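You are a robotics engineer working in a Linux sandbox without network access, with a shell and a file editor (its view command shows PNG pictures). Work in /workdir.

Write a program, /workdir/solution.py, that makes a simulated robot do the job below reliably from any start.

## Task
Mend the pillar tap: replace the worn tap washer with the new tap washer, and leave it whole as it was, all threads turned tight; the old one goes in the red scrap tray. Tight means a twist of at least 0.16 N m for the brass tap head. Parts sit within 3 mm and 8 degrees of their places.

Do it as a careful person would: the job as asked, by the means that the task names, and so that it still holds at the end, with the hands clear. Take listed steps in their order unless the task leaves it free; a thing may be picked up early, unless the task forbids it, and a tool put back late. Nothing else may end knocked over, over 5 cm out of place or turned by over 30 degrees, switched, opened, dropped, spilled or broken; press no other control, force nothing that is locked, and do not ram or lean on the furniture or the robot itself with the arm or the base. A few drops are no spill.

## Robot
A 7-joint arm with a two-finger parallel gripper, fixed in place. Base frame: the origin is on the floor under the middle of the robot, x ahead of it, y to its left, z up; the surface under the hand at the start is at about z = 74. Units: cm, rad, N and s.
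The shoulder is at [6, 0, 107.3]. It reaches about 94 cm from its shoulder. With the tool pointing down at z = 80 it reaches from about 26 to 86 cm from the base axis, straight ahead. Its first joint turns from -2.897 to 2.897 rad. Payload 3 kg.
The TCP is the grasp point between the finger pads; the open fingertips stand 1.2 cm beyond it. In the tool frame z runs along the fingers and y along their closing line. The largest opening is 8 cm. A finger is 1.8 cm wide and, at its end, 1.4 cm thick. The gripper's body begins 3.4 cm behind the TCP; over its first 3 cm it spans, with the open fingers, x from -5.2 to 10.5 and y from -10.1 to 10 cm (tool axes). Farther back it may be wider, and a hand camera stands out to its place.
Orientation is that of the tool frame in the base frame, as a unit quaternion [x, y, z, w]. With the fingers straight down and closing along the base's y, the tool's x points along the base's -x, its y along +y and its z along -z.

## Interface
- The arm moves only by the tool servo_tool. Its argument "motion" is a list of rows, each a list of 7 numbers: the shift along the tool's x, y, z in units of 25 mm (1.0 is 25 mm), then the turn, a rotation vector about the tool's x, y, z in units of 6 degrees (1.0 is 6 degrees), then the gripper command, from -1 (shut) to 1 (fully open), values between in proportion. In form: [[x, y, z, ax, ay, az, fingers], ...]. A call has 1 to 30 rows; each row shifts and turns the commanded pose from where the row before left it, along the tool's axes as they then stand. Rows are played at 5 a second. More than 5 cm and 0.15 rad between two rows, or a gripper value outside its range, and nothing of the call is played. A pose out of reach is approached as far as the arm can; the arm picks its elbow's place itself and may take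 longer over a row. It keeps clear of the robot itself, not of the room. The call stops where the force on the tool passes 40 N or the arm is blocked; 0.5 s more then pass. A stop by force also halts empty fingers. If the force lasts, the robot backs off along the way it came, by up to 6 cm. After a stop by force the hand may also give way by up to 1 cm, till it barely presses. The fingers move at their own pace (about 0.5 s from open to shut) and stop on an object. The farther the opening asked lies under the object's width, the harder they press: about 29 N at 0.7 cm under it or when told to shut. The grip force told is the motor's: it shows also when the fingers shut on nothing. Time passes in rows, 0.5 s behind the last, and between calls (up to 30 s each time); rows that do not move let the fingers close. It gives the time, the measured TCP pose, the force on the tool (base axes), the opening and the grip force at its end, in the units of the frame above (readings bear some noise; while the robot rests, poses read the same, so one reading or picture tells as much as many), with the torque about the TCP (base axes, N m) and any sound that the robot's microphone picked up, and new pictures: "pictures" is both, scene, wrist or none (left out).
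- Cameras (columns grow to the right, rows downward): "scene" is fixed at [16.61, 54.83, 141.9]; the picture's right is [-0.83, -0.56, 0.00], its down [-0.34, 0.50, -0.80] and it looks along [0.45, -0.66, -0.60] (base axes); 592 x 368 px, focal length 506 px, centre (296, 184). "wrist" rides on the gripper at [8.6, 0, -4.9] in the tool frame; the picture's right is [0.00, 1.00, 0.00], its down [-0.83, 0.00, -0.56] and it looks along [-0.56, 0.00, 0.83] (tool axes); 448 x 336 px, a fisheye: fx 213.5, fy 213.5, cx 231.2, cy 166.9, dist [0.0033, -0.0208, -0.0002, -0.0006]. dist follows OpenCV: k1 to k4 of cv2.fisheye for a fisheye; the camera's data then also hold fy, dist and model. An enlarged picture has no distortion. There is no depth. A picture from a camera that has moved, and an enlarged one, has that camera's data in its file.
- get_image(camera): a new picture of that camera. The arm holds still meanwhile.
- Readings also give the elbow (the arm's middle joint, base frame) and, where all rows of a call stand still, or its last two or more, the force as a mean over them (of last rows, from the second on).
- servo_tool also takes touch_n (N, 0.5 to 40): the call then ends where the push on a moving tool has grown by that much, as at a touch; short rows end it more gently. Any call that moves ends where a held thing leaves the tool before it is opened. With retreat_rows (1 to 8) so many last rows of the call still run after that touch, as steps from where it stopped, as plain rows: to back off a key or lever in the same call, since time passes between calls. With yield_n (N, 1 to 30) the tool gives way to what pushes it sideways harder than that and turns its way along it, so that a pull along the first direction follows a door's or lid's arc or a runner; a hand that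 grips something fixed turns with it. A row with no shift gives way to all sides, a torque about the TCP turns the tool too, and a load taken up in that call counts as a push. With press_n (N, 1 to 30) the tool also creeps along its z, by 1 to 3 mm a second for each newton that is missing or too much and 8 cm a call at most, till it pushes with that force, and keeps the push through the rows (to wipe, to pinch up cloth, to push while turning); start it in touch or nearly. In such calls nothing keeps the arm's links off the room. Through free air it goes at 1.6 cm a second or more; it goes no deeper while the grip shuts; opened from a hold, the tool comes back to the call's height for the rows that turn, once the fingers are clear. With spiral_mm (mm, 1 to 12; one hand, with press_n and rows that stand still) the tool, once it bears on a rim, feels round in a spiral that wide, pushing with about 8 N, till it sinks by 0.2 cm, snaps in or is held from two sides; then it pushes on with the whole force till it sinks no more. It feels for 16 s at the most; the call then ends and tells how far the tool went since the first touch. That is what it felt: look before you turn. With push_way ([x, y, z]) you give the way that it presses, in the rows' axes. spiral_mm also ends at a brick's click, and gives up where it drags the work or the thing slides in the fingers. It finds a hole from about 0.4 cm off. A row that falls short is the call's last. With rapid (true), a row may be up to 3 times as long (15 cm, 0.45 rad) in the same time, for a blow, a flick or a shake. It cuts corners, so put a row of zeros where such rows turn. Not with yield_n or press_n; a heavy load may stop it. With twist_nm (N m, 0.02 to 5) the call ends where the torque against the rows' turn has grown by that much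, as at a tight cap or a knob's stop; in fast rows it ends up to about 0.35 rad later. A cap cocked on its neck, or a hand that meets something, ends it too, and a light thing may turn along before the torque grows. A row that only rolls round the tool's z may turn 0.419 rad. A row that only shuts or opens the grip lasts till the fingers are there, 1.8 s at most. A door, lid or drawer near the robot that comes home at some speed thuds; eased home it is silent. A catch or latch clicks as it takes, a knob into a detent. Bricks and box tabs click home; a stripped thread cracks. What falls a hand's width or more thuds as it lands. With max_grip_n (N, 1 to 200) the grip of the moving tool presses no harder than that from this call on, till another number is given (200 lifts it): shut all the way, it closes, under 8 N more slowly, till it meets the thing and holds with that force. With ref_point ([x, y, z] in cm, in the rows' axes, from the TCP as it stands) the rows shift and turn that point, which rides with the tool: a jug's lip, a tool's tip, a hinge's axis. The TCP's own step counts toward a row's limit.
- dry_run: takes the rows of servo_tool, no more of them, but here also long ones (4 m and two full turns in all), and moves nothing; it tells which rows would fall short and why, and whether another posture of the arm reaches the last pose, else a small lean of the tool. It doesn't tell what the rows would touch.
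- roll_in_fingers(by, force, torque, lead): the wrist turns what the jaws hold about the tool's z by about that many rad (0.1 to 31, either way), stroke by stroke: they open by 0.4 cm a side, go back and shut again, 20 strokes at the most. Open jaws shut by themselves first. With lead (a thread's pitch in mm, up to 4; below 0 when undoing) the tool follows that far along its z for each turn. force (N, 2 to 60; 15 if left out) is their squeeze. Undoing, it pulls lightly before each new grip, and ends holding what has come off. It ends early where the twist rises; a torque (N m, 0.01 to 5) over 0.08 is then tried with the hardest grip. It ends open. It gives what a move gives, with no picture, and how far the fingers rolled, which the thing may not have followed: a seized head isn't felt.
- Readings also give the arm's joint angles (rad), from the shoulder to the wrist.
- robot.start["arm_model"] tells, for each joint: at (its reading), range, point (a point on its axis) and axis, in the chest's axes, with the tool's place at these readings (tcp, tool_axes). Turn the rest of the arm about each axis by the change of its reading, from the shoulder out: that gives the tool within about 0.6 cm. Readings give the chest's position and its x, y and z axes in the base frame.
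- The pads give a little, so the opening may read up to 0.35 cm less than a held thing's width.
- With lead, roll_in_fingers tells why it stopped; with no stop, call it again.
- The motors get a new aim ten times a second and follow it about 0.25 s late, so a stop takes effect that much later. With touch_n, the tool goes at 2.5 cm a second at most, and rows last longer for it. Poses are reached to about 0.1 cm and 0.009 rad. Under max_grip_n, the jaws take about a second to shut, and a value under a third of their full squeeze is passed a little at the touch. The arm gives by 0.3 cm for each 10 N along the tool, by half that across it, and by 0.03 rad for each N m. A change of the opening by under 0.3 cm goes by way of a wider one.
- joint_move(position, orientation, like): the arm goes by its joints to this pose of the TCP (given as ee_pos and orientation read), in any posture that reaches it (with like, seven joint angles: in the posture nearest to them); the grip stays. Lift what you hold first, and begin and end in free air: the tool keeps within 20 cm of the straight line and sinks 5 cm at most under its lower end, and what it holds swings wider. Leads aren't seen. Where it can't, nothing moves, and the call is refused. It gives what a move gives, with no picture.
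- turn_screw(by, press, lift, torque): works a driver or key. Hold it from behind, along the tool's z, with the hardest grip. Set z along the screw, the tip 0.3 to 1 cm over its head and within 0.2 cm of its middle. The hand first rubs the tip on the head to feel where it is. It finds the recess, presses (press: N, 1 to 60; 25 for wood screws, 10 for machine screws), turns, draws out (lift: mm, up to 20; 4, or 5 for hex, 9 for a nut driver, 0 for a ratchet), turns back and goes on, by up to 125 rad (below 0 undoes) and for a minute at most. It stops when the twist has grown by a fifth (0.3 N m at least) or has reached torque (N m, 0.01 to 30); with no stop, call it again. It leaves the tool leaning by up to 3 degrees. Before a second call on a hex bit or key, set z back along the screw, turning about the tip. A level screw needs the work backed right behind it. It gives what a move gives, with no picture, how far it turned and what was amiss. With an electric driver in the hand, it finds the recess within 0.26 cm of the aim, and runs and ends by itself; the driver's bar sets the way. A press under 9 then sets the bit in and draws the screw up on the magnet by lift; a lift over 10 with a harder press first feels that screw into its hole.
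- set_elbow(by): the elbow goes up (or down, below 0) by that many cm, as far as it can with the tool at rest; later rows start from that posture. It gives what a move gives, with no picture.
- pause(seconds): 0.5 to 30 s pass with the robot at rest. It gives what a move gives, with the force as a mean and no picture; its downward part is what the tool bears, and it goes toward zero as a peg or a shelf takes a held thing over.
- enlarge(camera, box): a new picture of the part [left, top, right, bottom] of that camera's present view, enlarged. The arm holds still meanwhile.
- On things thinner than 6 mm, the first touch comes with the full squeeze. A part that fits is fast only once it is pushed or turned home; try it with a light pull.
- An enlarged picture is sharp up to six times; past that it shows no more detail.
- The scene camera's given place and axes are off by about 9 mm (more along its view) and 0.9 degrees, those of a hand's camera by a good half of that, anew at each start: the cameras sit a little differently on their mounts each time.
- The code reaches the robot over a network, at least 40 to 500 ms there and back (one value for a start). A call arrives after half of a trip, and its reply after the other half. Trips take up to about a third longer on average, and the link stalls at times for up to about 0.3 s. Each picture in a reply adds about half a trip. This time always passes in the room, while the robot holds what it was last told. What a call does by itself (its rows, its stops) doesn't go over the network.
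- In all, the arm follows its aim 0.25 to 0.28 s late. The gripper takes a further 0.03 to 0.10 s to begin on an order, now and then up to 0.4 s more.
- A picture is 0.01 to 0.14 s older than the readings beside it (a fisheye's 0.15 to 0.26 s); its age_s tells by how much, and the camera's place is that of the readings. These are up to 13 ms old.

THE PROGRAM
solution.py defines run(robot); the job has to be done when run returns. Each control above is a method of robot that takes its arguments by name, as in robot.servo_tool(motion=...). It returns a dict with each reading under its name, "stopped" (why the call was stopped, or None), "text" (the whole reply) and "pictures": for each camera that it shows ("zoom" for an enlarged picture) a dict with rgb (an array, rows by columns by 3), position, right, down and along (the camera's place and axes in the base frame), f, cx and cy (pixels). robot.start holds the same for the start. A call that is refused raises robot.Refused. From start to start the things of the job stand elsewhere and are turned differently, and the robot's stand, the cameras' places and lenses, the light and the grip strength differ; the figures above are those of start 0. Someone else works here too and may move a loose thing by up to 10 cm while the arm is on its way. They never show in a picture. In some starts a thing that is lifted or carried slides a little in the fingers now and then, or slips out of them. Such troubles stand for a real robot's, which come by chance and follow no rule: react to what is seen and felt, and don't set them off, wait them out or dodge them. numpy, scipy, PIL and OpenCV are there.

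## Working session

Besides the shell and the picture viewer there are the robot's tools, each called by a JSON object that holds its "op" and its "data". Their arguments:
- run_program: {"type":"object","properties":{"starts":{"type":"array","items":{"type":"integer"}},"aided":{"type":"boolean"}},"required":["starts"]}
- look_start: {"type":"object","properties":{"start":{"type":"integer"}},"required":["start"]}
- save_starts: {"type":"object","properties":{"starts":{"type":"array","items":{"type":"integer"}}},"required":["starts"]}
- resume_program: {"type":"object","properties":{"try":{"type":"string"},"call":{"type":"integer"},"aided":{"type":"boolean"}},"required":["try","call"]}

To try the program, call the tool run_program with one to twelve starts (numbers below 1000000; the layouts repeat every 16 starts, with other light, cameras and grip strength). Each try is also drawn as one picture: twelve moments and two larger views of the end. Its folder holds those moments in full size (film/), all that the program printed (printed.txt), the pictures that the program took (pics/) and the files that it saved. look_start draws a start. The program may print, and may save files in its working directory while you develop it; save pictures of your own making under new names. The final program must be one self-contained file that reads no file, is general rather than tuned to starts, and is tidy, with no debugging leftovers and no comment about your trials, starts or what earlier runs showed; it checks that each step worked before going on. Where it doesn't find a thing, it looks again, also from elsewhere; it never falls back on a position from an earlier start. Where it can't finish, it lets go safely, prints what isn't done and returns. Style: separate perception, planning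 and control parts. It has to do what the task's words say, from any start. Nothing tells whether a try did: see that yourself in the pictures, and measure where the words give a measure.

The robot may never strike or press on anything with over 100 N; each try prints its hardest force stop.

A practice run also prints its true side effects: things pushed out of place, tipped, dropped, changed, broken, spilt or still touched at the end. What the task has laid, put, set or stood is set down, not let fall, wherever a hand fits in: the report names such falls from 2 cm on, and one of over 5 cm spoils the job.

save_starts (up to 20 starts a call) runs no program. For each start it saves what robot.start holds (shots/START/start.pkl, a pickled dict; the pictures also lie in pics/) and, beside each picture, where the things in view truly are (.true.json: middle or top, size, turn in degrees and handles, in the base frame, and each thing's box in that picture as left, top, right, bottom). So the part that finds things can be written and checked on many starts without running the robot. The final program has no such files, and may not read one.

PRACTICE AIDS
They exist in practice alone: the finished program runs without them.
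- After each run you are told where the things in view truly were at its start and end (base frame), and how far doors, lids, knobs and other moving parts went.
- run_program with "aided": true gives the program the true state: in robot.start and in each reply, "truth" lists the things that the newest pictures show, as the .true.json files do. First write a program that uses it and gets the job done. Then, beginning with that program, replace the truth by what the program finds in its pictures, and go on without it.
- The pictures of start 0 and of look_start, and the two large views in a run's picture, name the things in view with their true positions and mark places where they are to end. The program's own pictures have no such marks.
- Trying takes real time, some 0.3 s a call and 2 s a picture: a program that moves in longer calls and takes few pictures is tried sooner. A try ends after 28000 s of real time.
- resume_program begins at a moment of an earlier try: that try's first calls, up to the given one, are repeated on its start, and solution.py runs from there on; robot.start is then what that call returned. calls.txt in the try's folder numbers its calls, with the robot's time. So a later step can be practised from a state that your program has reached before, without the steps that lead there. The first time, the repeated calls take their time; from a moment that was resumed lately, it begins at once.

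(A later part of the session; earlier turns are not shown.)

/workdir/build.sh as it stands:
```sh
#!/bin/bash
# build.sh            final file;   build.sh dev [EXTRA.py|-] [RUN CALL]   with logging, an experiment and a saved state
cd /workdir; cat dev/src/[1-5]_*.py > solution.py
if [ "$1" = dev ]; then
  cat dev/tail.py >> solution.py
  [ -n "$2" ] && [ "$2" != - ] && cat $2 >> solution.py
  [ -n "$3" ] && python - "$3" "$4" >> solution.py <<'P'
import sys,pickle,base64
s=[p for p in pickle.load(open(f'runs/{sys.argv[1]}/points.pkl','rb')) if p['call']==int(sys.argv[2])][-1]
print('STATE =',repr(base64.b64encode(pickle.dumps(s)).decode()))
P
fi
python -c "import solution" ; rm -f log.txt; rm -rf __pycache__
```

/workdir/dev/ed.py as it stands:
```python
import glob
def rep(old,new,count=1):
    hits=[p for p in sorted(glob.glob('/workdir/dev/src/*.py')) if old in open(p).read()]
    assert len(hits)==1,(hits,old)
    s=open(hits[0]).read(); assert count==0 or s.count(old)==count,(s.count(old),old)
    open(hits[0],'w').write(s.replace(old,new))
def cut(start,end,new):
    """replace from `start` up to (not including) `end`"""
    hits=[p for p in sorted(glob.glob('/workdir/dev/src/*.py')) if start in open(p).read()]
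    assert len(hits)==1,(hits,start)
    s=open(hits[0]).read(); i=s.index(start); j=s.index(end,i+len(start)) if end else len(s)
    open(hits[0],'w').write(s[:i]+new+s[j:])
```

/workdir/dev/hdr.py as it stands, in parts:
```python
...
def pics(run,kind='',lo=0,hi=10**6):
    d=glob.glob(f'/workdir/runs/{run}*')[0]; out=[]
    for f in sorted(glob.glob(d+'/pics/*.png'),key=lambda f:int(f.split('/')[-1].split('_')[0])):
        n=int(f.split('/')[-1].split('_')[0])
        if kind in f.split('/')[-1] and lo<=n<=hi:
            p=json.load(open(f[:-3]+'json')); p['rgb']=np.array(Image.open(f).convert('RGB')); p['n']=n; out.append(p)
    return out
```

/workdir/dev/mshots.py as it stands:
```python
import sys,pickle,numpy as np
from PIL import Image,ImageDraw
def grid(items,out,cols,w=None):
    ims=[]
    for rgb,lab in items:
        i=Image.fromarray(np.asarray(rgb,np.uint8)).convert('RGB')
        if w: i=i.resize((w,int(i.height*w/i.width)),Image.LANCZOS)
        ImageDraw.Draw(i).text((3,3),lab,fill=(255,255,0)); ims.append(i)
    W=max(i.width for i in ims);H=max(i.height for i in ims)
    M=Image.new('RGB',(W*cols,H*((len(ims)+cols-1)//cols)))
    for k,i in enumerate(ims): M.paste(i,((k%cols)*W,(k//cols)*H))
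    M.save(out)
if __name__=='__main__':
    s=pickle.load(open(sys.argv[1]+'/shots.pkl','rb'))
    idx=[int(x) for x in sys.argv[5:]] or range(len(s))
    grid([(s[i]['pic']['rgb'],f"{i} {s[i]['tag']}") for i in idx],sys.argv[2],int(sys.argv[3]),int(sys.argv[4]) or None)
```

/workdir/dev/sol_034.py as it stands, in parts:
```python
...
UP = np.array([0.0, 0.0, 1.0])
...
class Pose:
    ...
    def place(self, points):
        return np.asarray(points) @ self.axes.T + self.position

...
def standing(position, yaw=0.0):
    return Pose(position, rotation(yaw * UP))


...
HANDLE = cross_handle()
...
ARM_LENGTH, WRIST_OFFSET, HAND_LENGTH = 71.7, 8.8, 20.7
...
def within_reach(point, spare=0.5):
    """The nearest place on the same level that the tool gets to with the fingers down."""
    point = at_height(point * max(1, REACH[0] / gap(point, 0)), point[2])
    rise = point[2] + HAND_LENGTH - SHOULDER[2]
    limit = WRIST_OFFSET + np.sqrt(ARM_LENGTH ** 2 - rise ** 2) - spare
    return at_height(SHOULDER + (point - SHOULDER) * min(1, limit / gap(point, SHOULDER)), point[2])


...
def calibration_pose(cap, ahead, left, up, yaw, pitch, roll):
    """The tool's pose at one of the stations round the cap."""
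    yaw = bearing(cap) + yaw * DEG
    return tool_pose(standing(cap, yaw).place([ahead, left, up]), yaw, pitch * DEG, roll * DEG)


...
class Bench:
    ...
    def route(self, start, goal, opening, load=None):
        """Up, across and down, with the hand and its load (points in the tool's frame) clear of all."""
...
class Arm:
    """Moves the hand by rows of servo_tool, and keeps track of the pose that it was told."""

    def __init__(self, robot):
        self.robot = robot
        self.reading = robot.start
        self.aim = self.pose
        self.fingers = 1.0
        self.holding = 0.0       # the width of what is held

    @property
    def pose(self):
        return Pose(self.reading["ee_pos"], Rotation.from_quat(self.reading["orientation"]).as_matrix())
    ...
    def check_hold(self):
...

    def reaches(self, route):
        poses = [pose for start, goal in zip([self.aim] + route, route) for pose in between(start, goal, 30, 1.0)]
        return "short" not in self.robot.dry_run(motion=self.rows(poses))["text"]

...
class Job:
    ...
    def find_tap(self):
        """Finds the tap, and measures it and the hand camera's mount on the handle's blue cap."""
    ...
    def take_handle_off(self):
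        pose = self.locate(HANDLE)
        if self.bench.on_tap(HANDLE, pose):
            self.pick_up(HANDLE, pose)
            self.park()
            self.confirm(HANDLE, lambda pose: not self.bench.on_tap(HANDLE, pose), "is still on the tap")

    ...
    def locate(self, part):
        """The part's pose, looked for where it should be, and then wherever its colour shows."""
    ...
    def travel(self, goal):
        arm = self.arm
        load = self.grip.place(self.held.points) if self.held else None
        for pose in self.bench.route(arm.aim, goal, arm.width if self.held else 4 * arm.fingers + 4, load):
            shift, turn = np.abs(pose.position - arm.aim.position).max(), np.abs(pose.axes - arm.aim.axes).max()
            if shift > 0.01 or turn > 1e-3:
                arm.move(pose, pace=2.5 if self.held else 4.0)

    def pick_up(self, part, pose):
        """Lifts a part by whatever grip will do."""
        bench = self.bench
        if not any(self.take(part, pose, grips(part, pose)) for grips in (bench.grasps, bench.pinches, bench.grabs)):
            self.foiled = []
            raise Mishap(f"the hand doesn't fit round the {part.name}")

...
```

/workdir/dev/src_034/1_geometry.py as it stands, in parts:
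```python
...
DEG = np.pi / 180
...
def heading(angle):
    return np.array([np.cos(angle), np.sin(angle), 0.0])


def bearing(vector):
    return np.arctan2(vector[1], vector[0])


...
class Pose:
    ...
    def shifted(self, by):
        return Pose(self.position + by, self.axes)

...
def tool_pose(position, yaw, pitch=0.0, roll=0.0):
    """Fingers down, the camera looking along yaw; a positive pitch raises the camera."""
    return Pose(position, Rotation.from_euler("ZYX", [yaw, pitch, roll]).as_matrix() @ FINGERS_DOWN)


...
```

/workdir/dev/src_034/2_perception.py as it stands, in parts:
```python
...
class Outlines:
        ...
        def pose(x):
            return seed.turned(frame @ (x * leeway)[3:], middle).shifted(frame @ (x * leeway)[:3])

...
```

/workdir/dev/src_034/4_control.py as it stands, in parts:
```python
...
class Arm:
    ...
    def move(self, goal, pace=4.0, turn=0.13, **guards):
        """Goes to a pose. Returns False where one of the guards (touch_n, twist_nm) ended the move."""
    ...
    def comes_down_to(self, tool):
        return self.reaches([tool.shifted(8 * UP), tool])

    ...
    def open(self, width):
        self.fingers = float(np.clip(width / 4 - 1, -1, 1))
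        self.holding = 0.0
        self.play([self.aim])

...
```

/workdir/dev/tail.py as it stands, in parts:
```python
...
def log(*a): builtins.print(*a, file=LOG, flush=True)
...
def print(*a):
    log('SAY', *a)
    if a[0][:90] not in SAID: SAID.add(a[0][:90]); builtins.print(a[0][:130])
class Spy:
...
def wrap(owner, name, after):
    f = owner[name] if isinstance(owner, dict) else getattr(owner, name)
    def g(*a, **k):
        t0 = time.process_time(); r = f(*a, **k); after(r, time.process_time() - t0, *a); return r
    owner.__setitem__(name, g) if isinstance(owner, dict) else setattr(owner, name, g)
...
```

```bash
cd /workdir && sed -e 's/ F=\[[^]]*\]//' -e 's/ Tz=[^ ]*//' -e 's/ w=[^ ]* g=[^ ]*//' runs/037_start118/log.txt | grep -v "^  [0-9]* n=" | cut -c1-260
```

```text
SHOW limit+0 [ 0.99  1.06  0.3   0.62 -0.26  1.48 -0.5 ] [20.96, 27.58, 115.81] [42.34 70.48 99.54] None 
  5 dry every row is in reach
  6 dry every row is in reach
SHOW back [ 0.87  0.67  0.2   1.41 -0.2   0.74  0.18] [21.77, 21.06, 127.0] [47.12 67.23 99.6 ] None 
SHOW over tap [ 0.89  1.06  0.29  0.79 -0.26  1.32 -0.5 ] [23.96, 25.85, 115.6] [47.82 67.63 93.08] None 
  9 dry every row is in reach
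  10 dry every row is in reach
SHOW limit+0.2 [ 1.02  1.16  0.28  0.45 -0.26  1.55 -0.52] [20.8, 28.45, 112.85] [42.45 70.74 99.52] None 
  14 dry every row is in reach
  15 dry every row is in reach
SHOW back [ 0.88  0.67  0.19  1.4  -0.21  0.74  0.18] [21.35, 20.92, 126.93] [47.12 67.3  99.56] None 
SHOW over tap [ 0.9   1.09  0.29  0.74 -0.26  1.34 -0.5 ] [24.05, 26.31, 114.72] [47.88 67.78 92.97] None 
  18 dry every row is in reach
  19 dry every row is in reach
SHOW limit+0.4 [ 1.1   1.12 -0.01  0.49  0.01  1.52 -0.56] [20.62, 28.45, 113.33] [42.4  70.82 99.43] None 
  23 dry every row is in reach
  24 dry every row is in reach
SHOW back [ 1.11  0.66 -0.11  1.42  0.06  0.73  0.04] [18.25, 22.79, 127.3] [47.09 67.19 99.6 ] None 
SHOW over tap [ 1.01  1.05  0.02  0.79 -0.02  1.3  -0.57] [22.84, 26.55, 116.08] [47.88 67.65 93.07] None 
  27 dry every row is in reach
  28 dry every row is in reach
SHOW limit+0.8 [ 1.09  1.12  0.02  0.45 -0.02  1.57 -0.56] [20.6, 28.51, 113.51] [ 42.07  70.55 100.87] None 
  32 dry every row is in reach
  33 dry every row is in reach
SHOW back [ 1.11  0.67 -0.12  1.4   0.07  0.73  0.03] [18.33, 22.78, 127.27] [47.32 67.36 99.6 ] None 
SHOW over tap [ 1.01  1.09  0.01  0.73 -0.02  1.33 -0.57] [22.63, 27.15, 114.57] [48.08 67.73 92.69] None 
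  36 dry every row is in reach
  37 dry every row is in reach
SHOW elbow -6 3.2s [ 0.65  1.58  1.86  0.64 -1.81  1.74 -0.32] [26.83, 25.33, 109.31] [48.14 67.79 92.81] None 
nt angles: [0.649, 1.581, 1.857, 0.641, -1.813, 1.737, -0.316]|elbow: [26.83, 25.33, 109.31]|chest position: [-0.0, 0.01, 107.29]|chest axes: [[1.0, -0.0001, 0.0], [0.0001, 1.0, 0.0], [0.0, 0.0, 1.0]]
  39 dry every row is in reach
  40 dry every row is in reach
SHOW elbow -6 1.3s [ 0.68  1.67  2.11  0.66 -2.08  1.81 -0.34] [26.36, 25.89, 108.28] [48.17 67.79 92.77] None 
]|elbow: [26.36, 25.89, 108.28]|out of reach, approached as far as the arm can: row 1|chest position: [0.01, -0.0, 107.29]|chest axes: [[1.0, -0.0001, -0.0001], [0.0001, 1.0, 0.0], [0.0001, 0.0, 1.0]]
  42 dry every row is in reach
  43 dry every row is in reach
SHOW elbow -10 1.2s [ 0.71  1.72  2.25  0.67 -2.22  1.85 -0.35] [26.04, 25.45, 107.84] [48.12 67.79 92.9 ] None 
 1.852, -0.354]|elbow: [26.04, 25.45, 107.84]|out of reach, approached as far as the arm can: row 1|chest position: [-0.0, 0.01, 107.29]|chest axes: [[1.0, 0.0, 0.0], [0.0, 1.0, 0.0], [0.0, 0.0, 1.0]]
  45 dry every row is in reach
  46 dry every row is in reach
SHOW elbow 40 3.3s [ 0.89  1.11  0.32  0.7  -0.3   1.36 -0.49] [23.96, 26.43, 114.3] [48.13 67.8  92.89] None 
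, 1.358, -0.489]|elbow: [23.96, 26.43, 114.3]|out of reach, approached as far as the arm can: row 1|chest position: [-0.0, 0.01, 107.29]|chest axes: [[1.0, 0.0, 0.0], [0.0, 1.0, 0.0], [0.0, 0.0, 1.0]]
  48 dry every row is in reach
  49 dry every row is in reach
SHOW elbow 40 1.0s [ 0.89  1.11  0.32  0.71 -0.3   1.36 -0.49] [23.96, 26.43, 114.3] [48.13 67.81 92.81] None 
, 1.356, -0.487]|elbow: [23.96, 26.43, 114.3]|out of reach, approached as far as the arm can: row 1|chest position: [-0.0, 0.01, 107.29]|chest axes: [[1.0, 0.0, 0.0], [0.0, 1.0, 0.0], [0.0, 0.0, 1.0]]
  51 dry every row is in reach
  52 dry every row is in reach
```

```bash
cd /workdir && cat > /tmp/x.py <<'P'
MAXCALLS = 400
def EXPERIMENT(job):
    arm = job.arm; robot = arm.robot
    def show(t): log('SHOW', t, np.array(arm.reading['joint angles']), arm.reading['elbow'], arm.pose.position, arm.reading['stopped'], 'OOR' * ('out of reach' in arm.reading['text']))
    def dry():
        for spot, turn in (([28, 55.7, 75.6], 15), ([35, 45, 75.6], 80)):
            arm.comes_down_to(tool_pose(spot, bearing(spot) + turn * DEG))
    def jm(tool, like):
        try:
            arm.reading = robot.joint_move(position=tool.position.tolist(), orientation=Rotation.from_matrix(tool.axes).as_quat().tolist(), like=like); arm.aim = tool
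        except robot.Refused as e: log('refused', e)
        show('jm')
    way = bearing([42.3, 70.7])
    arm.move(tool_pose([36, 58, 106], way))
    T = tool_pose([41.2, 68.5, 106.0], 95 * DEG)
    for like, cure in (([1.05, 1.2, 0.0, 0.18, 0.0, 1.7, -0.6], 'elbow'), ([1.05, 1.2, 0.0, 0.18, 0.0, 1.7, -0.6], 'move'), ([1.2, 1.3, -1.3, 0.18, 1.3, 1.6, -0.6], 'elbow'), ([1.2, 1.3, -1.3, 0.18, 1.3, 1.6, -0.6], 'move')):
        arm.move(T); show('T'); jm(T, like); dry()
        if cure == 'elbow':
            arm.reading = robot.set_elbow(by=40); arm.aim = arm.pose; show('elbow')
        else:
            arm.move(T.shifted(-6 * heading(way)), pace=2.5); show('moved in')
        dry()
        jm(tool_pose([36, 58, 106], way), [1.0, 0.4, 0, 1.6, 0, 1.2, 0])
P
bash build.sh dev /tmp/x.py
```

```text
(no output)
```

{"op": "run_program", "data": {"starts": [118], "aided": true}}

```text
start 118: the program ran to its end; ended at 43 s after 33 calls; force stops 0; side effects: none; picture: runs/038_start118/film.png
truly, at the start (base frame, cm): new tap washer middle [38.4, 61.8, 75.7], turned -128.0 degrees; brass tap head middle [47.9, 67.7, 85.1], turned -45.0 degrees; cross handle middle [47.9, 67.7, 88.2], turned -45.0 degrees; scrap tray top [44.2, 47.5, 74.4], turned -23.0 degrees
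truly, at the end (base frame, cm): new tap washer middle [38.4, 61.8, 75.7], turned -128.0 degrees; brass tap head middle [47.9, 67.7, 85.1], turned -45.0 degrees; cross handle middle [47.9, 67.7, 88.2], turned -45.0 degrees; scrap tray top [44.2, 47.5, 74.4], turned -23.0 degrees; red scrap tray middle [44.2, 47.5, 74.9], turned -23.0 degrees
```

```bash
cd /workdir && sed -e 's/ F=\[[^]]*\]//' -e 's/ Tz=[^ ]*//' -e 's/ w=[^ ]* g=[^ ]*//' runs/038_start118/log.txt | grep -v "^  [0-9]* n=" | cut -c1-300
```

```text
SHOW T [ 0.94  0.86  0.32  0.83 -0.25  1.49 -0.48] [20.82, 24.69, 121.89] [ 41.12  68.38 106.01] None 
SHOW jm [ 1.09  1.23  0.02  0.12 -0.02  1.79 -0.56] [20.77, 29.09, 110.16] [ 41.19  68.46 106.05] None 
  4 dry would fall short: row 1, 2 (row 1: joint 4 at its end (1 is at the shoulder); short by 28.7 cm and 0.297 rad; another posture of the arm reaches the last pose)
  5 dry would fall short: row 1, 2, 3 (row 1: joint 4 at its end (1 is at the shoulder); short by 16.2 cm and 0.314 rad; another posture of the arm reaches the last pose)
SHOW elbow [ 1.17  1.32 -2.07  0.13  2.04  1.87 -0.61] [24.56, 24.1, 118.77] [ 41.2   68.46 106.07] None OOR
  7 dry would fall short: row 1, 2 (row 1: joint 4 at its end (1 is at the shoulder); short by 28.7 cm and 0.297 rad; another posture of the arm reaches the last pose)
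  8 dry would fall short: row 1, 2, 3 (row 1: joint 4 at its end (1 is at the shoulder); short by 16.2 cm and 0.314 rad; another posture of the arm reaches the last pose)
SHOW jm [ 1.05  0.33  0.04  1.66 -0.02  1.16  0.07] [14.49, 15.69, 134.78] [ 36.03  57.9  106.04] None 
SHOW T [ 1.03  0.85  0.13  0.81 -0.1   1.49 -0.53] [20.23, 25.45, 121.8] [ 41.35  68.3  105.92] None 
SHOW jm [ 1.09  1.22  0.01  0.13 -0.01  1.79 -0.56] [20.56, 28.83, 110.18] [ 41.27  68.46 106.05] None 
  12 dry would fall short: row 1, 2 (row 1: joint 4 at its end (1 is at the shoulder); short by 28.7 cm and 0.297 rad; another posture of the arm reaches the last pose)
  13 dry would fall short: row 1, 2, 3 (row 1: joint 4 at its end (1 is at the shoulder); short by 16.2 cm and 0.314 rad; another posture of the arm reaches the last pose)
SHOW moved in [ 1.1   1.24  0.01  0.11 -0.01  1.8  -0.56] [20.69, 29.11, 109.71] [ 41.11  68.37 105.99] None OOR
  15 dry would fall short: row 1, 2 (row 1: joint 4 at its end (1 is at the shoulder); short by 28.6 cm and 0.297 rad; another posture of the arm reaches the last pose)
  16 dry would fall short: row 1, 2, 3 (row 1: joint 4 at its end (1 is at the shoulder); short by 16.3 cm and 0.314 rad; another posture of the arm reaches the last pose)
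SHOW jm [ 1.07  0.33  0.03  1.65 -0.01  1.16  0.07] [14.08, 15.64, 134.75] [ 35.96  57.96 106.01] None 
SHOW T [ 1.04  0.84  0.12  0.83 -0.09  1.47 -0.53] [19.85, 25.42, 122.13] [ 41.18  68.42 106.  ] None 
SHOW jm [ 1.5   1.06 -1.04  0.76  0.85  1.62 -0.8 ] [15.35, 29.11, 119.02] [ 41.2   68.51 105.96] None 
  20 dry every row is in reach
  21 dry every row is in reach
SHOW elbow [ 1.2   0.86 -0.22  0.81  0.16  1.48 -0.61] [18.07, 26.5, 121.91] [ 41.12  68.51 105.99] None OOR
  23 dry every row is in reach
  24 dry every row is in reach
SHOW jm [ 1.04  0.33  0.06  1.66 -0.02  1.16  0.07] [14.57, 15.86, 134.51] [ 35.95  58.01 105.99] None 
SHOW T [ 1.03  0.87  0.14  0.79 -0.11  1.49 -0.53] [20.16, 26.01, 121.63] [ 41.33  68.47 105.87] None 
SHOW jm [ 1.46  1.01 -0.91  0.76  0.73  1.59 -0.78] [15.65, 28.59, 119.7] [ 41.17  68.53 105.99] None 
  28 dry every row is in reach
  29 dry every row is in reach
SHOW moved in [ 1.78  0.79 -1.04  1.31  0.67  1.41 -0.88] [7.84, 26.15, 126.78] [ 38.24  63.4  106.05] None 
  31 dry every row is in reach
  32 dry every row is in reach
SHOW jm [ 1.05  0.33  0.05  1.65 -0.02  1.16  0.07] [14.57, 15.83, 134.56] [ 36.01  58.02 106.  ] None 
```

```bash
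cd /workdir && python - <<'P'
import sys; sys.path.insert(0,'dev')
from ed import *
rep('''    """The tool's pose at one of the stations round the cap."""
    yaw = bearing(cap) + yaw * DEG
    return tool_pose(standing(cap, yaw).place([ahead, left, up]), yaw, pitch * DEG, roll * DEG)
''','''    """The tool's pose at one of the stations round the cap, drawn in if the arm would have to stretch for it."""
    yaw = bearing(cap) + yaw * DEG
    tool = tool_pose(standing(cap, yaw).place([ahead, left, up]), yaw, pitch * DEG, roll * DEG)
    under_wrist = tool.place([0, 0, -HAND_LENGTH]) - HAND_LENGTH * UP
    return tool.shifted(within_reach(under_wrist, 2.0) - under_wrist)
''')
rep('''    def reaches(self, route):
''','''    def unlock_elbow(self):
        """Bends back an elbow that has gone past straight and so holds the hand out. Returns whether it had."""
        joints = list(self.reading["joint angles"])
        if joints[3] > self.STRAIGHT - 0.05:
            return False
        joints[3] = self.STRAIGHT + 1.0
        self.reading = self.robot.joint_move(position=self.reading["ee_pos"], orientation=self.reading["orientation"],
                                             like=joints)
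        self.aim = self.pose
        self.check_hold()
        return True

    def reaches(self, route):
''')
rep('''    """Moves the hand by rows of servo_tool, and keeps track of the pose that it was told."""

''','''    """Moves the hand by rows of servo_tool, and keeps track of the pose that it was told."""
    STRAIGHT = 0.47          # the elbow joint's angle in the stretched arm

''')
cut('        for pose in self.bench.route(arm.aim, goal,','    def pick_up(','''        pace = 2.5 if self.held else 4.0
        for pose in self.bench.route(arm.aim, goal, arm.width if self.held else 4 * arm.fingers + 4, load):
            shift, turn = np.abs(pose.position - arm.aim.position).max(), np.abs(pose.axes - arm.aim.axes).max()
            if shift > 0.01 or turn > 1e-3:
                arm.move(pose, pace)
                if arm.unlock_elbow():
                    arm.move(pose, pace)

''')
P
cat > /tmp/x.py <<'P'
MAXCALLS = 400
def EXPERIMENT(job):
    arm = job.arm; robot = arm.robot
    def show(t): log('SHOW', t, np.array(arm.reading['joint angles']), arm.reading['elbow'], arm.pose.position, arm.reading['stopped'], 'OOR' * ('out of reach' in arm.reading['text']))
    wrap(Arm, 'unlock_elbow', lambda r, t, *a: r and show('UNLOCKED'))
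    def lock(swing=False):
        T = tool_pose([41.2, 68.5, 106.0], 95 * DEG); job.travel(T)
        arm.reading = robot.joint_move(position=T.position.tolist(), orientation=Rotation.from_matrix(T.axes).as_quat().tolist(), like=[1.05, 1.2, 0.0, 0.18, 0.0, 1.7, -0.6]); arm.aim = T
        if swing: arm.reading = robot.set_elbow(by=40); arm.aim = arm.pose
        show('locked')
    job.find_tap(); lock(); pose = job.locate(HANDLE); lock(True); job.take_handle_off(); show('end')
P
bash build.sh dev /tmp/x.py; awk '{print $4}' runs/034_start117/calls.txt | uniq -c | awk '{n+=$1; printf "%s x%s(%d) ", $2,$1,n}' | tail -c 1900
```

```text
167) get_image x1(168) servo_tool x7(175) pause x1(176) enlarge x1(177) servo_tool x1(178) pause x1(179) enlarge x1(180) servo_tool x2(182) pause x1(183) enlarge x1(184) servo_tool x1(185) pause x1(186) enlarge x1(187) dry_run x1(188) servo_tool x14(202) get_image x1(203) dry_run x1(204) servo_tool x2(206) pause x1(207) enlarge x1(208) dry_run x1(209) get_image x1(210) servo_tool x7(217) pause x1(218) enlarge x1(219) servo_tool x1(220) pause x1(221) enlarge x1(222) servo_tool x1(223) pause x1(224) enlarge x1(225) servo_tool x1(226) pause x1(227) enlarge x1(228) dry_run x1(229) servo_tool x3(232) pause x1(233) enlarge x1(234) servo_tool x5(239) pause x1(240) enlarge x1(241) servo_tool x4(245) pause x1(246) enlarge x1(247) servo_tool x10(257) pause x1(258) enlarge x1(259) servo_tool x1(260) pause x1(261) enlarge x1(262) servo_tool x2(264) pause x1(265) enlarge x1(266) servo_tool x1(267) pause x1(268) enlarge x1(269) servo_tool x2(271) pause x1(272) enlarge x1(273) servo_tool x1(274) pause x1(275) enlarge x1(276) dry_run x1(277) servo_tool x3(280) pause x1(281) enlarge x1(282) servo_tool x6(288) pause x1(289) enlarge x1(290) servo_tool x4(294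) pause x1(295) enlarge x1(296) servo_tool x14(310) pause x1(311) enlarge x1(312) servo_tool x1(313) pause x1(314) enlarge x1(315) servo_tool x63(378) pause x1(379) enlarge x1(380) servo_tool x1(381) pause x1(382) enlarge x1(383) servo_tool x2(385) pause x1(386) enlarge x1(387) servo_tool x1(388) pause x1(389) enlarge x1(390) dry_run x1(391) servo_tool x3(394) pause x1(395) enlarge x1(396) servo_tool x8(404) pause x1(405) enlarge x1(406) servo_tool x4(410) pause x1(411) enlarge x1(412) servo_tool x8(420) pause x1(421) enlarge x1(422) servo_tool x1(423) pause x1(424) enlarge x1(425) servo_tool x2(427) pause x1(428) enlarge x1(429) servo_tool x1(430) pause x1(431) enlarge x1(432) servo_tool x1(433) get_image x1(434) servo_tool x1(435) 
```

{"op": "run_program", "data": {"starts": [118], "aided": true}}

```text
start 118: the program ran to its end; ended at 131 s after 114 calls; force stops 0; side effects: none; picture: runs/039_start118/film.png
truly, at the start (base frame, cm): new tap washer middle [38.4, 61.8, 75.7], turned -128.0 degrees; brass tap head middle [47.9, 67.7, 85.1], turned -45.0 degrees; cross handle middle [47.9, 67.7, 88.2], turned -45.0 degrees; scrap tray top [44.2, 47.5, 74.4], turned -23.0 degrees
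truly, at the end (base frame, cm): new tap washer middle [38.4, 61.8, 75.7], turned -128.0 degrees; brass tap head middle [47.9, 67.7, 85.1], turned -45.0 degrees; cross handle middle [28.0, 55.7, 75.0], turned -57.0 degrees; scrap tray top [44.2, 47.5, 74.4], turned -23.0 degrees; red scrap tray middle [44.2, 47.5, 74.9], turned -23.0 degrees
```

```bash
cd /workdir && sed -e 's/ F=\[[^]]*\]//' -e 's/ Tz=[^ ]*//' -e 's/ w=[^ ]* g=[^ ]*//' runs/039_start118/log.txt | head -75 | cut -c1-170; cat > /tmp/a.py <<'P'
exec(open('/workdir/dev/hdr.py').read())
ps=pics('034_start117','zoom')
print([p['n'] for p in ps])
P
python /tmp/a.py; sed -n '294,318p' runs/034_start117/calls.txt | tr '\n' ';'; ls runs/034_start117/film
```

```text
  3 n=1  p=[ 35.69  22.03 115.28] a=[0. 0. 0.] q=[ 0.61 -0.6   0.02  2.44  0.01  1.31  0.62] e=138.12 
  4 n=9  p=[ 38.63  55.47 105.68] a=[55.   0.  -0.3] q=[ 0.83  0.31  0.24  1.7  -0.08  1.14  0.13] e=135.03 
  6 n=11  p=[ 43.42  61.37 105.95] a=[-25.1   0.1  -0.1] q=[ 0.98  0.57  0.06  1.28 -0.03  1.29  1.48] e=129.56 
  8 n=22  p=[ 43.33  61.39 106.06] a=[135.1   0.1   0.1] q=[ 0.71  0.61  0.45  1.28 -0.26  1.31 -1.2 ] e=129.24 
  10 dry every row is in reach
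  11 n=2  p=[ 46.02  65.24 105.9 ] a=[134.8   0.    0.1] q=[ 0.81  0.85  0.41  0.87 -0.3   1.48 -1.23] e=122.45 
  12 n=1  p=[ 46.07  65.23 103.18] a=[135.    0.1  -0.1] q=[ 0.8   0.84  0.41  0.95 -0.31  1.4  -1.22] e=122.54 
CAL 1 [-0.12  0.03 -0.01] [-0.01 -0.04 -0.01] cap [47.55 67.56 89.02] true [47.9, 67.7, 88.2] misfit 0.000
  15 dry every row is in reach
  16 n=6  p=[ 41.64  68.76 103.16] a=[94.5  0.   0. ] q=[ 0.94  0.89  0.31  0.85 -0.24  1.43 -0.47] e=121.05 
  17 n=2  p=[41.63 68.76 99.13] a=[94.8  0.   0. ] q=[ 0.92  0.89  0.31  0.96 -0.25  1.33 -0.47] e=121.51 
CAL 2 [-0.46 -0.14 -0.08] [-0.01 -0.16  0.03] cap [47.99 67.64 89.13] true [47.9, 67.7, 88.2] misfit 0.001
  20 dry every row is in reach
  21 n=6  p=[43.55 60.97 99.04] a=[54.7 17.9  0. ] q=[ 0.92  0.95  0.2   0.79 -0.13  1.73  0.11] e=119.14 
  22 n=1  p=[43.63 60.88 97.08] a=[54.4 18.2 -0.1] q=[ 0.92  0.95  0.2   0.84 -0.13  1.68  0.12] e=119.14 
CAL 3 [-0.53 -0.04  0.09] [ 0.02 -0.16 -0.04] cap [47.97 67.71 89.26] true [47.9, 67.7, 88.2] misfit 0.001
  25 dry every row is in reach
  26 n=6  p=[47.61 67.46 97.25] a=[ 54.6 -19.7   0.1] q=[ 0.88  0.71  0.18  1.39 -0.21  0.71  0.18] e=126.04 
  27 n=1  p=[47.88 67.78 96.35] a=[ 54.6 -19.8  -0. ] q=[ 0.88  0.74  0.18  1.38 -0.21  0.7   0.18] e=125.17 
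CAL 4 [-0.54 -0.14  0.2 ] [-0.07 -0.08 -0.01] cap [47.95 67.7  89.13] true [47.9, 67.7, 88.2] misfit 0.003
  30 dry every row is in reach
  31 n=4  p=[47.13 66.64 96.24] a=[54.8 -0.1 20.2] q=[ 0.74  0.96  0.37  0.95  0.06  1.26 -0.01] e=119.3 
  32 n=1  p=[47.06 66.68 94.08] a=[54.7 -0.1 20.2] q=[ 0.74  0.97  0.37  0.98  0.05  1.22 -0.02] e=118.73 
CAL 5 [-0.48 -0.1   0.18] [-0.03 -0.24 -0.09] cap [47.94 67.72 89.15] true [47.9, 67.7, 88.2] misfit 0.008
  35 dry every row is in reach
  36 n=1  p=[47.03 66.67 94.04] a=[54.8 -0.1 20.2] q=[ 0.74  0.97  0.37  0.98  0.05  1.22 -0.02] e=118.73 
  37 n=8  p=[44.85 62.02 94.2 ] a=[ 14.7  -0.1 -19.8] q=[ 1.07  0.95  0.    0.92 -0.24  1.54  0.86] e=119.09 
  40 dry every row is in reach
  41 n=7  p=[47.12 66.64 94.13] a=[-25.4  -0.1  -0.2] q=[ 1.02  0.95  0.    0.94 -0.    1.26  1.46] e=119.17 
  42 n=1  p=[47.12 66.69 92.25] a=[-25.3  -0.   -0.1] q=[ 1.02  0.97  0.    0.95 -0.    1.22  1.46] e=118.47 
CAL 6 [-0.49 -0.11  0.19] [-0.05 -0.2  -0.07] cap [47.94 67.72 89.15] true [47.9, 67.7, 88.2] misfit 0.011
  45 dry every row is in reach
  46 n=11  p=[47.26 66.68 92.12] a=[54.7  0.  -0.3] q=[ 0.91  0.98  0.21  0.95 -0.19  1.23  0.13] e=118.28 
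  47 n=1  p=[47.24 66.7  91.05] a=[54.5  0.  -0.3] q=[ 0.91  0.99  0.21  0.96 -0.19  1.21  0.14] e=117.86 
CAL 7 [-0.51 -0.12  0.2 ] [-0.05 -0.13 -0.05] cap [47.93 67.71 89.14] true [47.9, 67.7, 88.2] misfit 0.012
  50 dry every row is in reach
  51 n=1  p=[47.24 66.67 92.07] a=[54.5  0.  -0.3] q=[ 0.91  0.98  0.21  0.95 -0.19  1.23  0.14] e=118.24 
  52 n=11  p=[47.22 66.58 92.06] a=[134.8   0.3   0. ] q=[ 0.8   1.    0.41  0.95 -0.37  1.24 -1.2 ] e=118.03 
CAL 8 [-0.53 -0.13  0.2 ] [-0.06 -0.07 -0.03] cap [47.93 67.7  89.14] true [47.9, 67.7, 88.2] misfit 0.013
  55 dry every row is in reach
  56 n=11  p=[47.22 66.58 92.11] a=[214.9   0.   -0.1] q=[ 0.71  1.04  0.59  0.95 -0.53  1.27 -2.55] e=117.04 
CAL 9 [-0.53 -0.13  0.2 ] [-0.05 -0.07 -0.02] cap [47.93 67.7  89.14] true [47.9, 67.7, 88.2] misfit 0.013
  59 n=4  p=[ 46.67  65.7  105.92] a=[214.7   0.   -0.1] q=[ 0.76  0.95  0.61  0.75 -0.48  1.54 -2.59] e=120.28 
  60 n=17  p=[ 41.18  68.48 105.85] a=[94.9 -0.   0.2] q=[ 0.93  0.88  0.35  0.81 -0.27  1.5  -0.47] e=121.74 
SHOW locked [ 1.09  1.22  0.02  0.14 -0.01  1.79 -0.56] [20.76, 28.77, 110.27] [ 41.18  68.52 105.97] None 
  62 n=2  p=[ 47.53  65.18 106.09] a=[84.7  0.1  0.2] q=[ 1.    1.19  0.01  0.2  -0.01  1.76 -0.47] e=111.54 
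SHOW UNLOCKED [ 1.    0.89  0.02  0.74 -0.01  1.52 -0.47] [21.91, 24.81, 120.9] [ 47.53  65.14 106.12] None 
  64 n=1  p=[ 47.46  65.34 105.92] a=[84.8  0.2  0.2] q=[ 1.    0.9   0.02  0.73 -0.01  1.52 -0.47] e=120.26 
  65 n=4  p=[47.65 65.85 92.73] a=[84.8  0.2  0.2] q=[ 0.99  0.94  0.03  0.99 -0.02  1.21 -0.46] e=119.39 
  68 n=13  p=[45.95 67.96 92.66] a=[-5.6 -0.1  0.2] q=[ 1.13  1.   -0.18  0.91  0.16  1.25  1.08] e=117.75 
ESTc handle at call 70 [47.94 67.71 87.24] err=[ 0.04  0.01 -0.01] tilt=0.0/0 dyaw=0.0 match=1.00 0.0s
  71 n=4  p=[ 45.17  66.82 105.97] a=[-5.3 -0.1  0.3] q=[ 1.12  0.89 -0.18  0.75  0.14  1.5   1.09] e=120.92 
  72 n=14  p=[ 41.3   68.53 105.98] a=[94.9  0.1  0.2] q=[ 1.06  0.87  0.08  0.79 -0.06  1.49 -0.55] e=121.07 
SHOW locked [ 1.17  1.33 -2.11  0.14  2.08  1.88 -0.61] [24.37, 24.58, 119.16] [ 41.15  68.54 106.06] None OOR
  75 n=2  p=[ 47.38  65.09 105.87] a=[84.9 -0.2  0.2] q=[ 1.08  1.33 -2.07  0.15  2.04  1.88 -0.53] e=118.58 
SHOW UNLOCKED [ 1.39  1.49 -2.11  0.73  1.94  1.98 -0.76] [18.58, 29.28, 113.77] [ 47.43  65.01 105.89] None 
  77 n=1  p=[ 47.38  65.3  106.07] a=[84.8 -0.1  0.1] q=[ 1.37  1.48 -2.11  0.68  1.95  1.97 -0.74] e=114.44 
  78 n=4  p=[47.72 65.89 92.78] a=[84.9 -0.1  0.1] q=[ 1.55  1.55 -1.71  0.92  1.64  1.7  -0.85] e=108.93 
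  81 n=13  p=[45.92 67.97 92.71] a=[-5.2 -0.1 -0.3] q=[ 1.53  1.47 -1.56  0.81  1.49  1.64  0.8 ] e=110.44 
ESTc handle at call 83 [47.92 67.71 87.26] err=[0.02 0.01 0.01] tilt=0.0/0 dyaw=0.0 match=1.00 0.0s
  84 dry every row is in reach
  85 n=13  p=[47.78 67.62 92.74] a=[90.4  0.2  0. ] q=[ 1.44  1.48 -1.57  0.71  1.51  1.64 -0.85] e=110.31 
  86 n=1  p=[47.76 67.64 92.75] a=[90.2  0.2  0. ] q=[ 1.44  1.48 -1.57  0.71  1.51  1.64 -0.84] e=110.31 
  87 n=1  p=[47.84 67.69 92.65] a=[90.2  0.2  0. ] q=[ 1.44  1.48 -1.57  0.7   1.51  1.64 -0.84] e=110.24 
  88 n=3  p=[47.69 67.73 91.18] a=[90.2  0.2  0. ] q=[ 1.45  1.49 -1.55  0.72  1.51  1.62 -0.85] e=109.99 
  89 n=1  p=[47.91 67.67 91.19] a=[90.1  0.2  0. ] q=[ 1.44  1.49 -1.55  0.71  1.5   1.62 -0.84] e=109.55 
  90 n=6 {'touch_n': 5} p=[47.94 67.77 88.85] a=[90.1  0.2  0. ] q=[ 1.44  1.52 -1.53  0.71  1.5   1.58 -0.84] e=108.6 
  91 n=1  p=[47.93 67.78 88.83] a=[90.2  0.2  0. ] q=[ 1.44  1.52 -1.53  0.71  1.5   1.58 -0.84] e=108.6 
  92 n=1  p=[47.95 67.69 88.86] a=[89.8 -0.1  0.1] q=[ 1.45  1.52 -1.53  0.74  1.5   1.58 -0.85] e=108.53 
  93 n=3 {'max_grip_n': 22} p=[47.93 67.74 88.84] a=[90.  -0.2  0. ] q=[ 1.45  1.52 -1.53  0.73  1.5   1.58 -0.85] e=108.53 
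  94 n=5  p=[47.99 67.64 90.41] a=[90.  -0.2  0. ] q=[ 1.45  1.49 -1.53  0.73  1.49  1.6  -0.85] e=109.09  heard: pop
  95 n=2  p=[47.98 67.7  91.87] a=[89.8  0.   0. ] q=[ 1.44  1.47 -1.53  0.7   1.48  1.62 -0.84] e=109.94 
  96 dry every row is in reach
  97 n=10  p=[27.94 55.68 91.8 ] a=[78.4 -0.1 -0.2] q=[ 2.38  1.44 -1.61  1.92  1.43  1.55 -0.91] e=111.9 
  98 n=4  p=[28.14 55.71 82.66] a=[78.4 -0.1  0.1] q=[ 2.35  1.44 -1.41  1.92  1.5   1.38 -0.92] e=110.17 
[16, 22, 28, 33, 39, 45, 51, 57, 62, 67, 73, 76, 100, 104, 108, 112, 116, 120, 196, 208, 211, 215, 219, 241, 253, 256, 260, 263, 269, 277, 283, 296, 299, 303, 307, 311, 314, 320, 329, 335, 353, 356, 425, 428, 432, 436, 442, 452, 458, 469, 472, 476, 479]
294 377.1 s servo_tool;295 378.1 s pause;296 378.2 s enlarge;297 381.1 s servo_tool;298 381.9 s servo_tool;299 382.7 s servo_tool;300 383.4 s servo_tool;301 389.0 s servo_tool;302 394.6 s servo_tool;303 398.0 s servo_tool;304 399.5 s servo_tool;305 400.3 s servo_tool;306 401.2 s servo_tool;307 402.6 s servo_tool;308 403.4 s servo_tool;309 404.2 s servo_tool;310 405.2 s servo_tool;311 406.2 s pause;312 406.3 s enlarge;313 409.7 s servo_tool;314 410.8 s pause;315 410.8 s enlarge;316 414.7 s servo_tool;317 415.5 s servo_tool;318 416.4 s servo_tool;00_0s.png
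01_16s.png
02_49s.png
03_73s.png
04_100s.png
05_128s.png
06_182s.png
07_230s.png
08_289s.png
09_363s.png
10_497s.png
11_582s.png
```

```bash
cd /workdir && python - <<'P'
import sys; sys.path.insert(0,'dev')
from ed import *
cut('''        joints[3] = self.STRAIGHT + 1.0
''','''        self.aim = self.pose
        self.check_hold()
        return True''','''        joints[3] = self.STRAIGHT + 1.0
        self.robot.joint_move(position=self.reading["ee_pos"], orientation=self.reading["orientation"], like=joints)
        self.reading = self.robot.set_elbow(by=40)
''')
P
awk 'NR>340{print $4, $2}' runs/034_start119/calls.txt | awk '{if($1!=p){if(p)printf "%s%s@%d ",substr(p,1,3),(c>1?"x"c:""),t; p=$1;c=0} c++; t=$2}' | sed 's/pau@[0-9]* //g'; cat > /tmp/a.py <<'P'
exec(open('/workdir/dev/hdr.py').read())
ps=pics('034_start119','zoom',395)
print(len(ps))
grid([(p['rgb'],f"{p['n']} {np.array(p['position']).round()} {np.array(p['along']).round(1)}") for p in ps],'/tmp/g.png',8,220)
P
python /tmp/a.py
```

```text
serx35@513 enl@515 ser@518 enl@520 serx2@523 enl@524 ser@528 enl@529 dry@529 serx3@534 enl@536 serx3@540 enl@541 serx6@553 get@553 ser@554 enl@556 ser@559 enl@560 dry@562 serx3@567 enl@569 serx3@573 enl@574 serx3@579 enl@580 ser@584 enl@585 dry@587 serx11@603 dry@603 serx2@607 enl@608 dry@609 get@609 serx7@620 enl@622 ser@625 enl@626 dry@627 serx3@632 enl@633 serx8@642 enl@643 serx6@653 get@653 ser@654 enl@655 ser@659 enl@660 dry@660 serx3@665 enl@666 serx5@672 enl@673 serx6@684 get@684 ser@685 enl@687 ser@690 enl@692 dry@692 serx3@697 enl@698 serx7@706 enl@707 serx2@710 serx4@717 get@717 ser@718 enl@719 ser@723 enl@724 dry@724 serx3@729 enl@730 serx9@740 enl@741 serx5@750 get@750 ser@751 enl@753 ser@756 enl@757 dry@758 serx3@761 enl@763 serx9@772 enl@774 serx6@783 get@783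 ser@784 enl@786 ser@789 enl@790 dry@791 serx3@795 enl@797 serx5@803 enl@804 serx4@812 enl@813 serx10@830 enl@832 ser@835 enl@836 serx2@839 enl@841 ser@844 enl@845 ser@846 get@847 42
```

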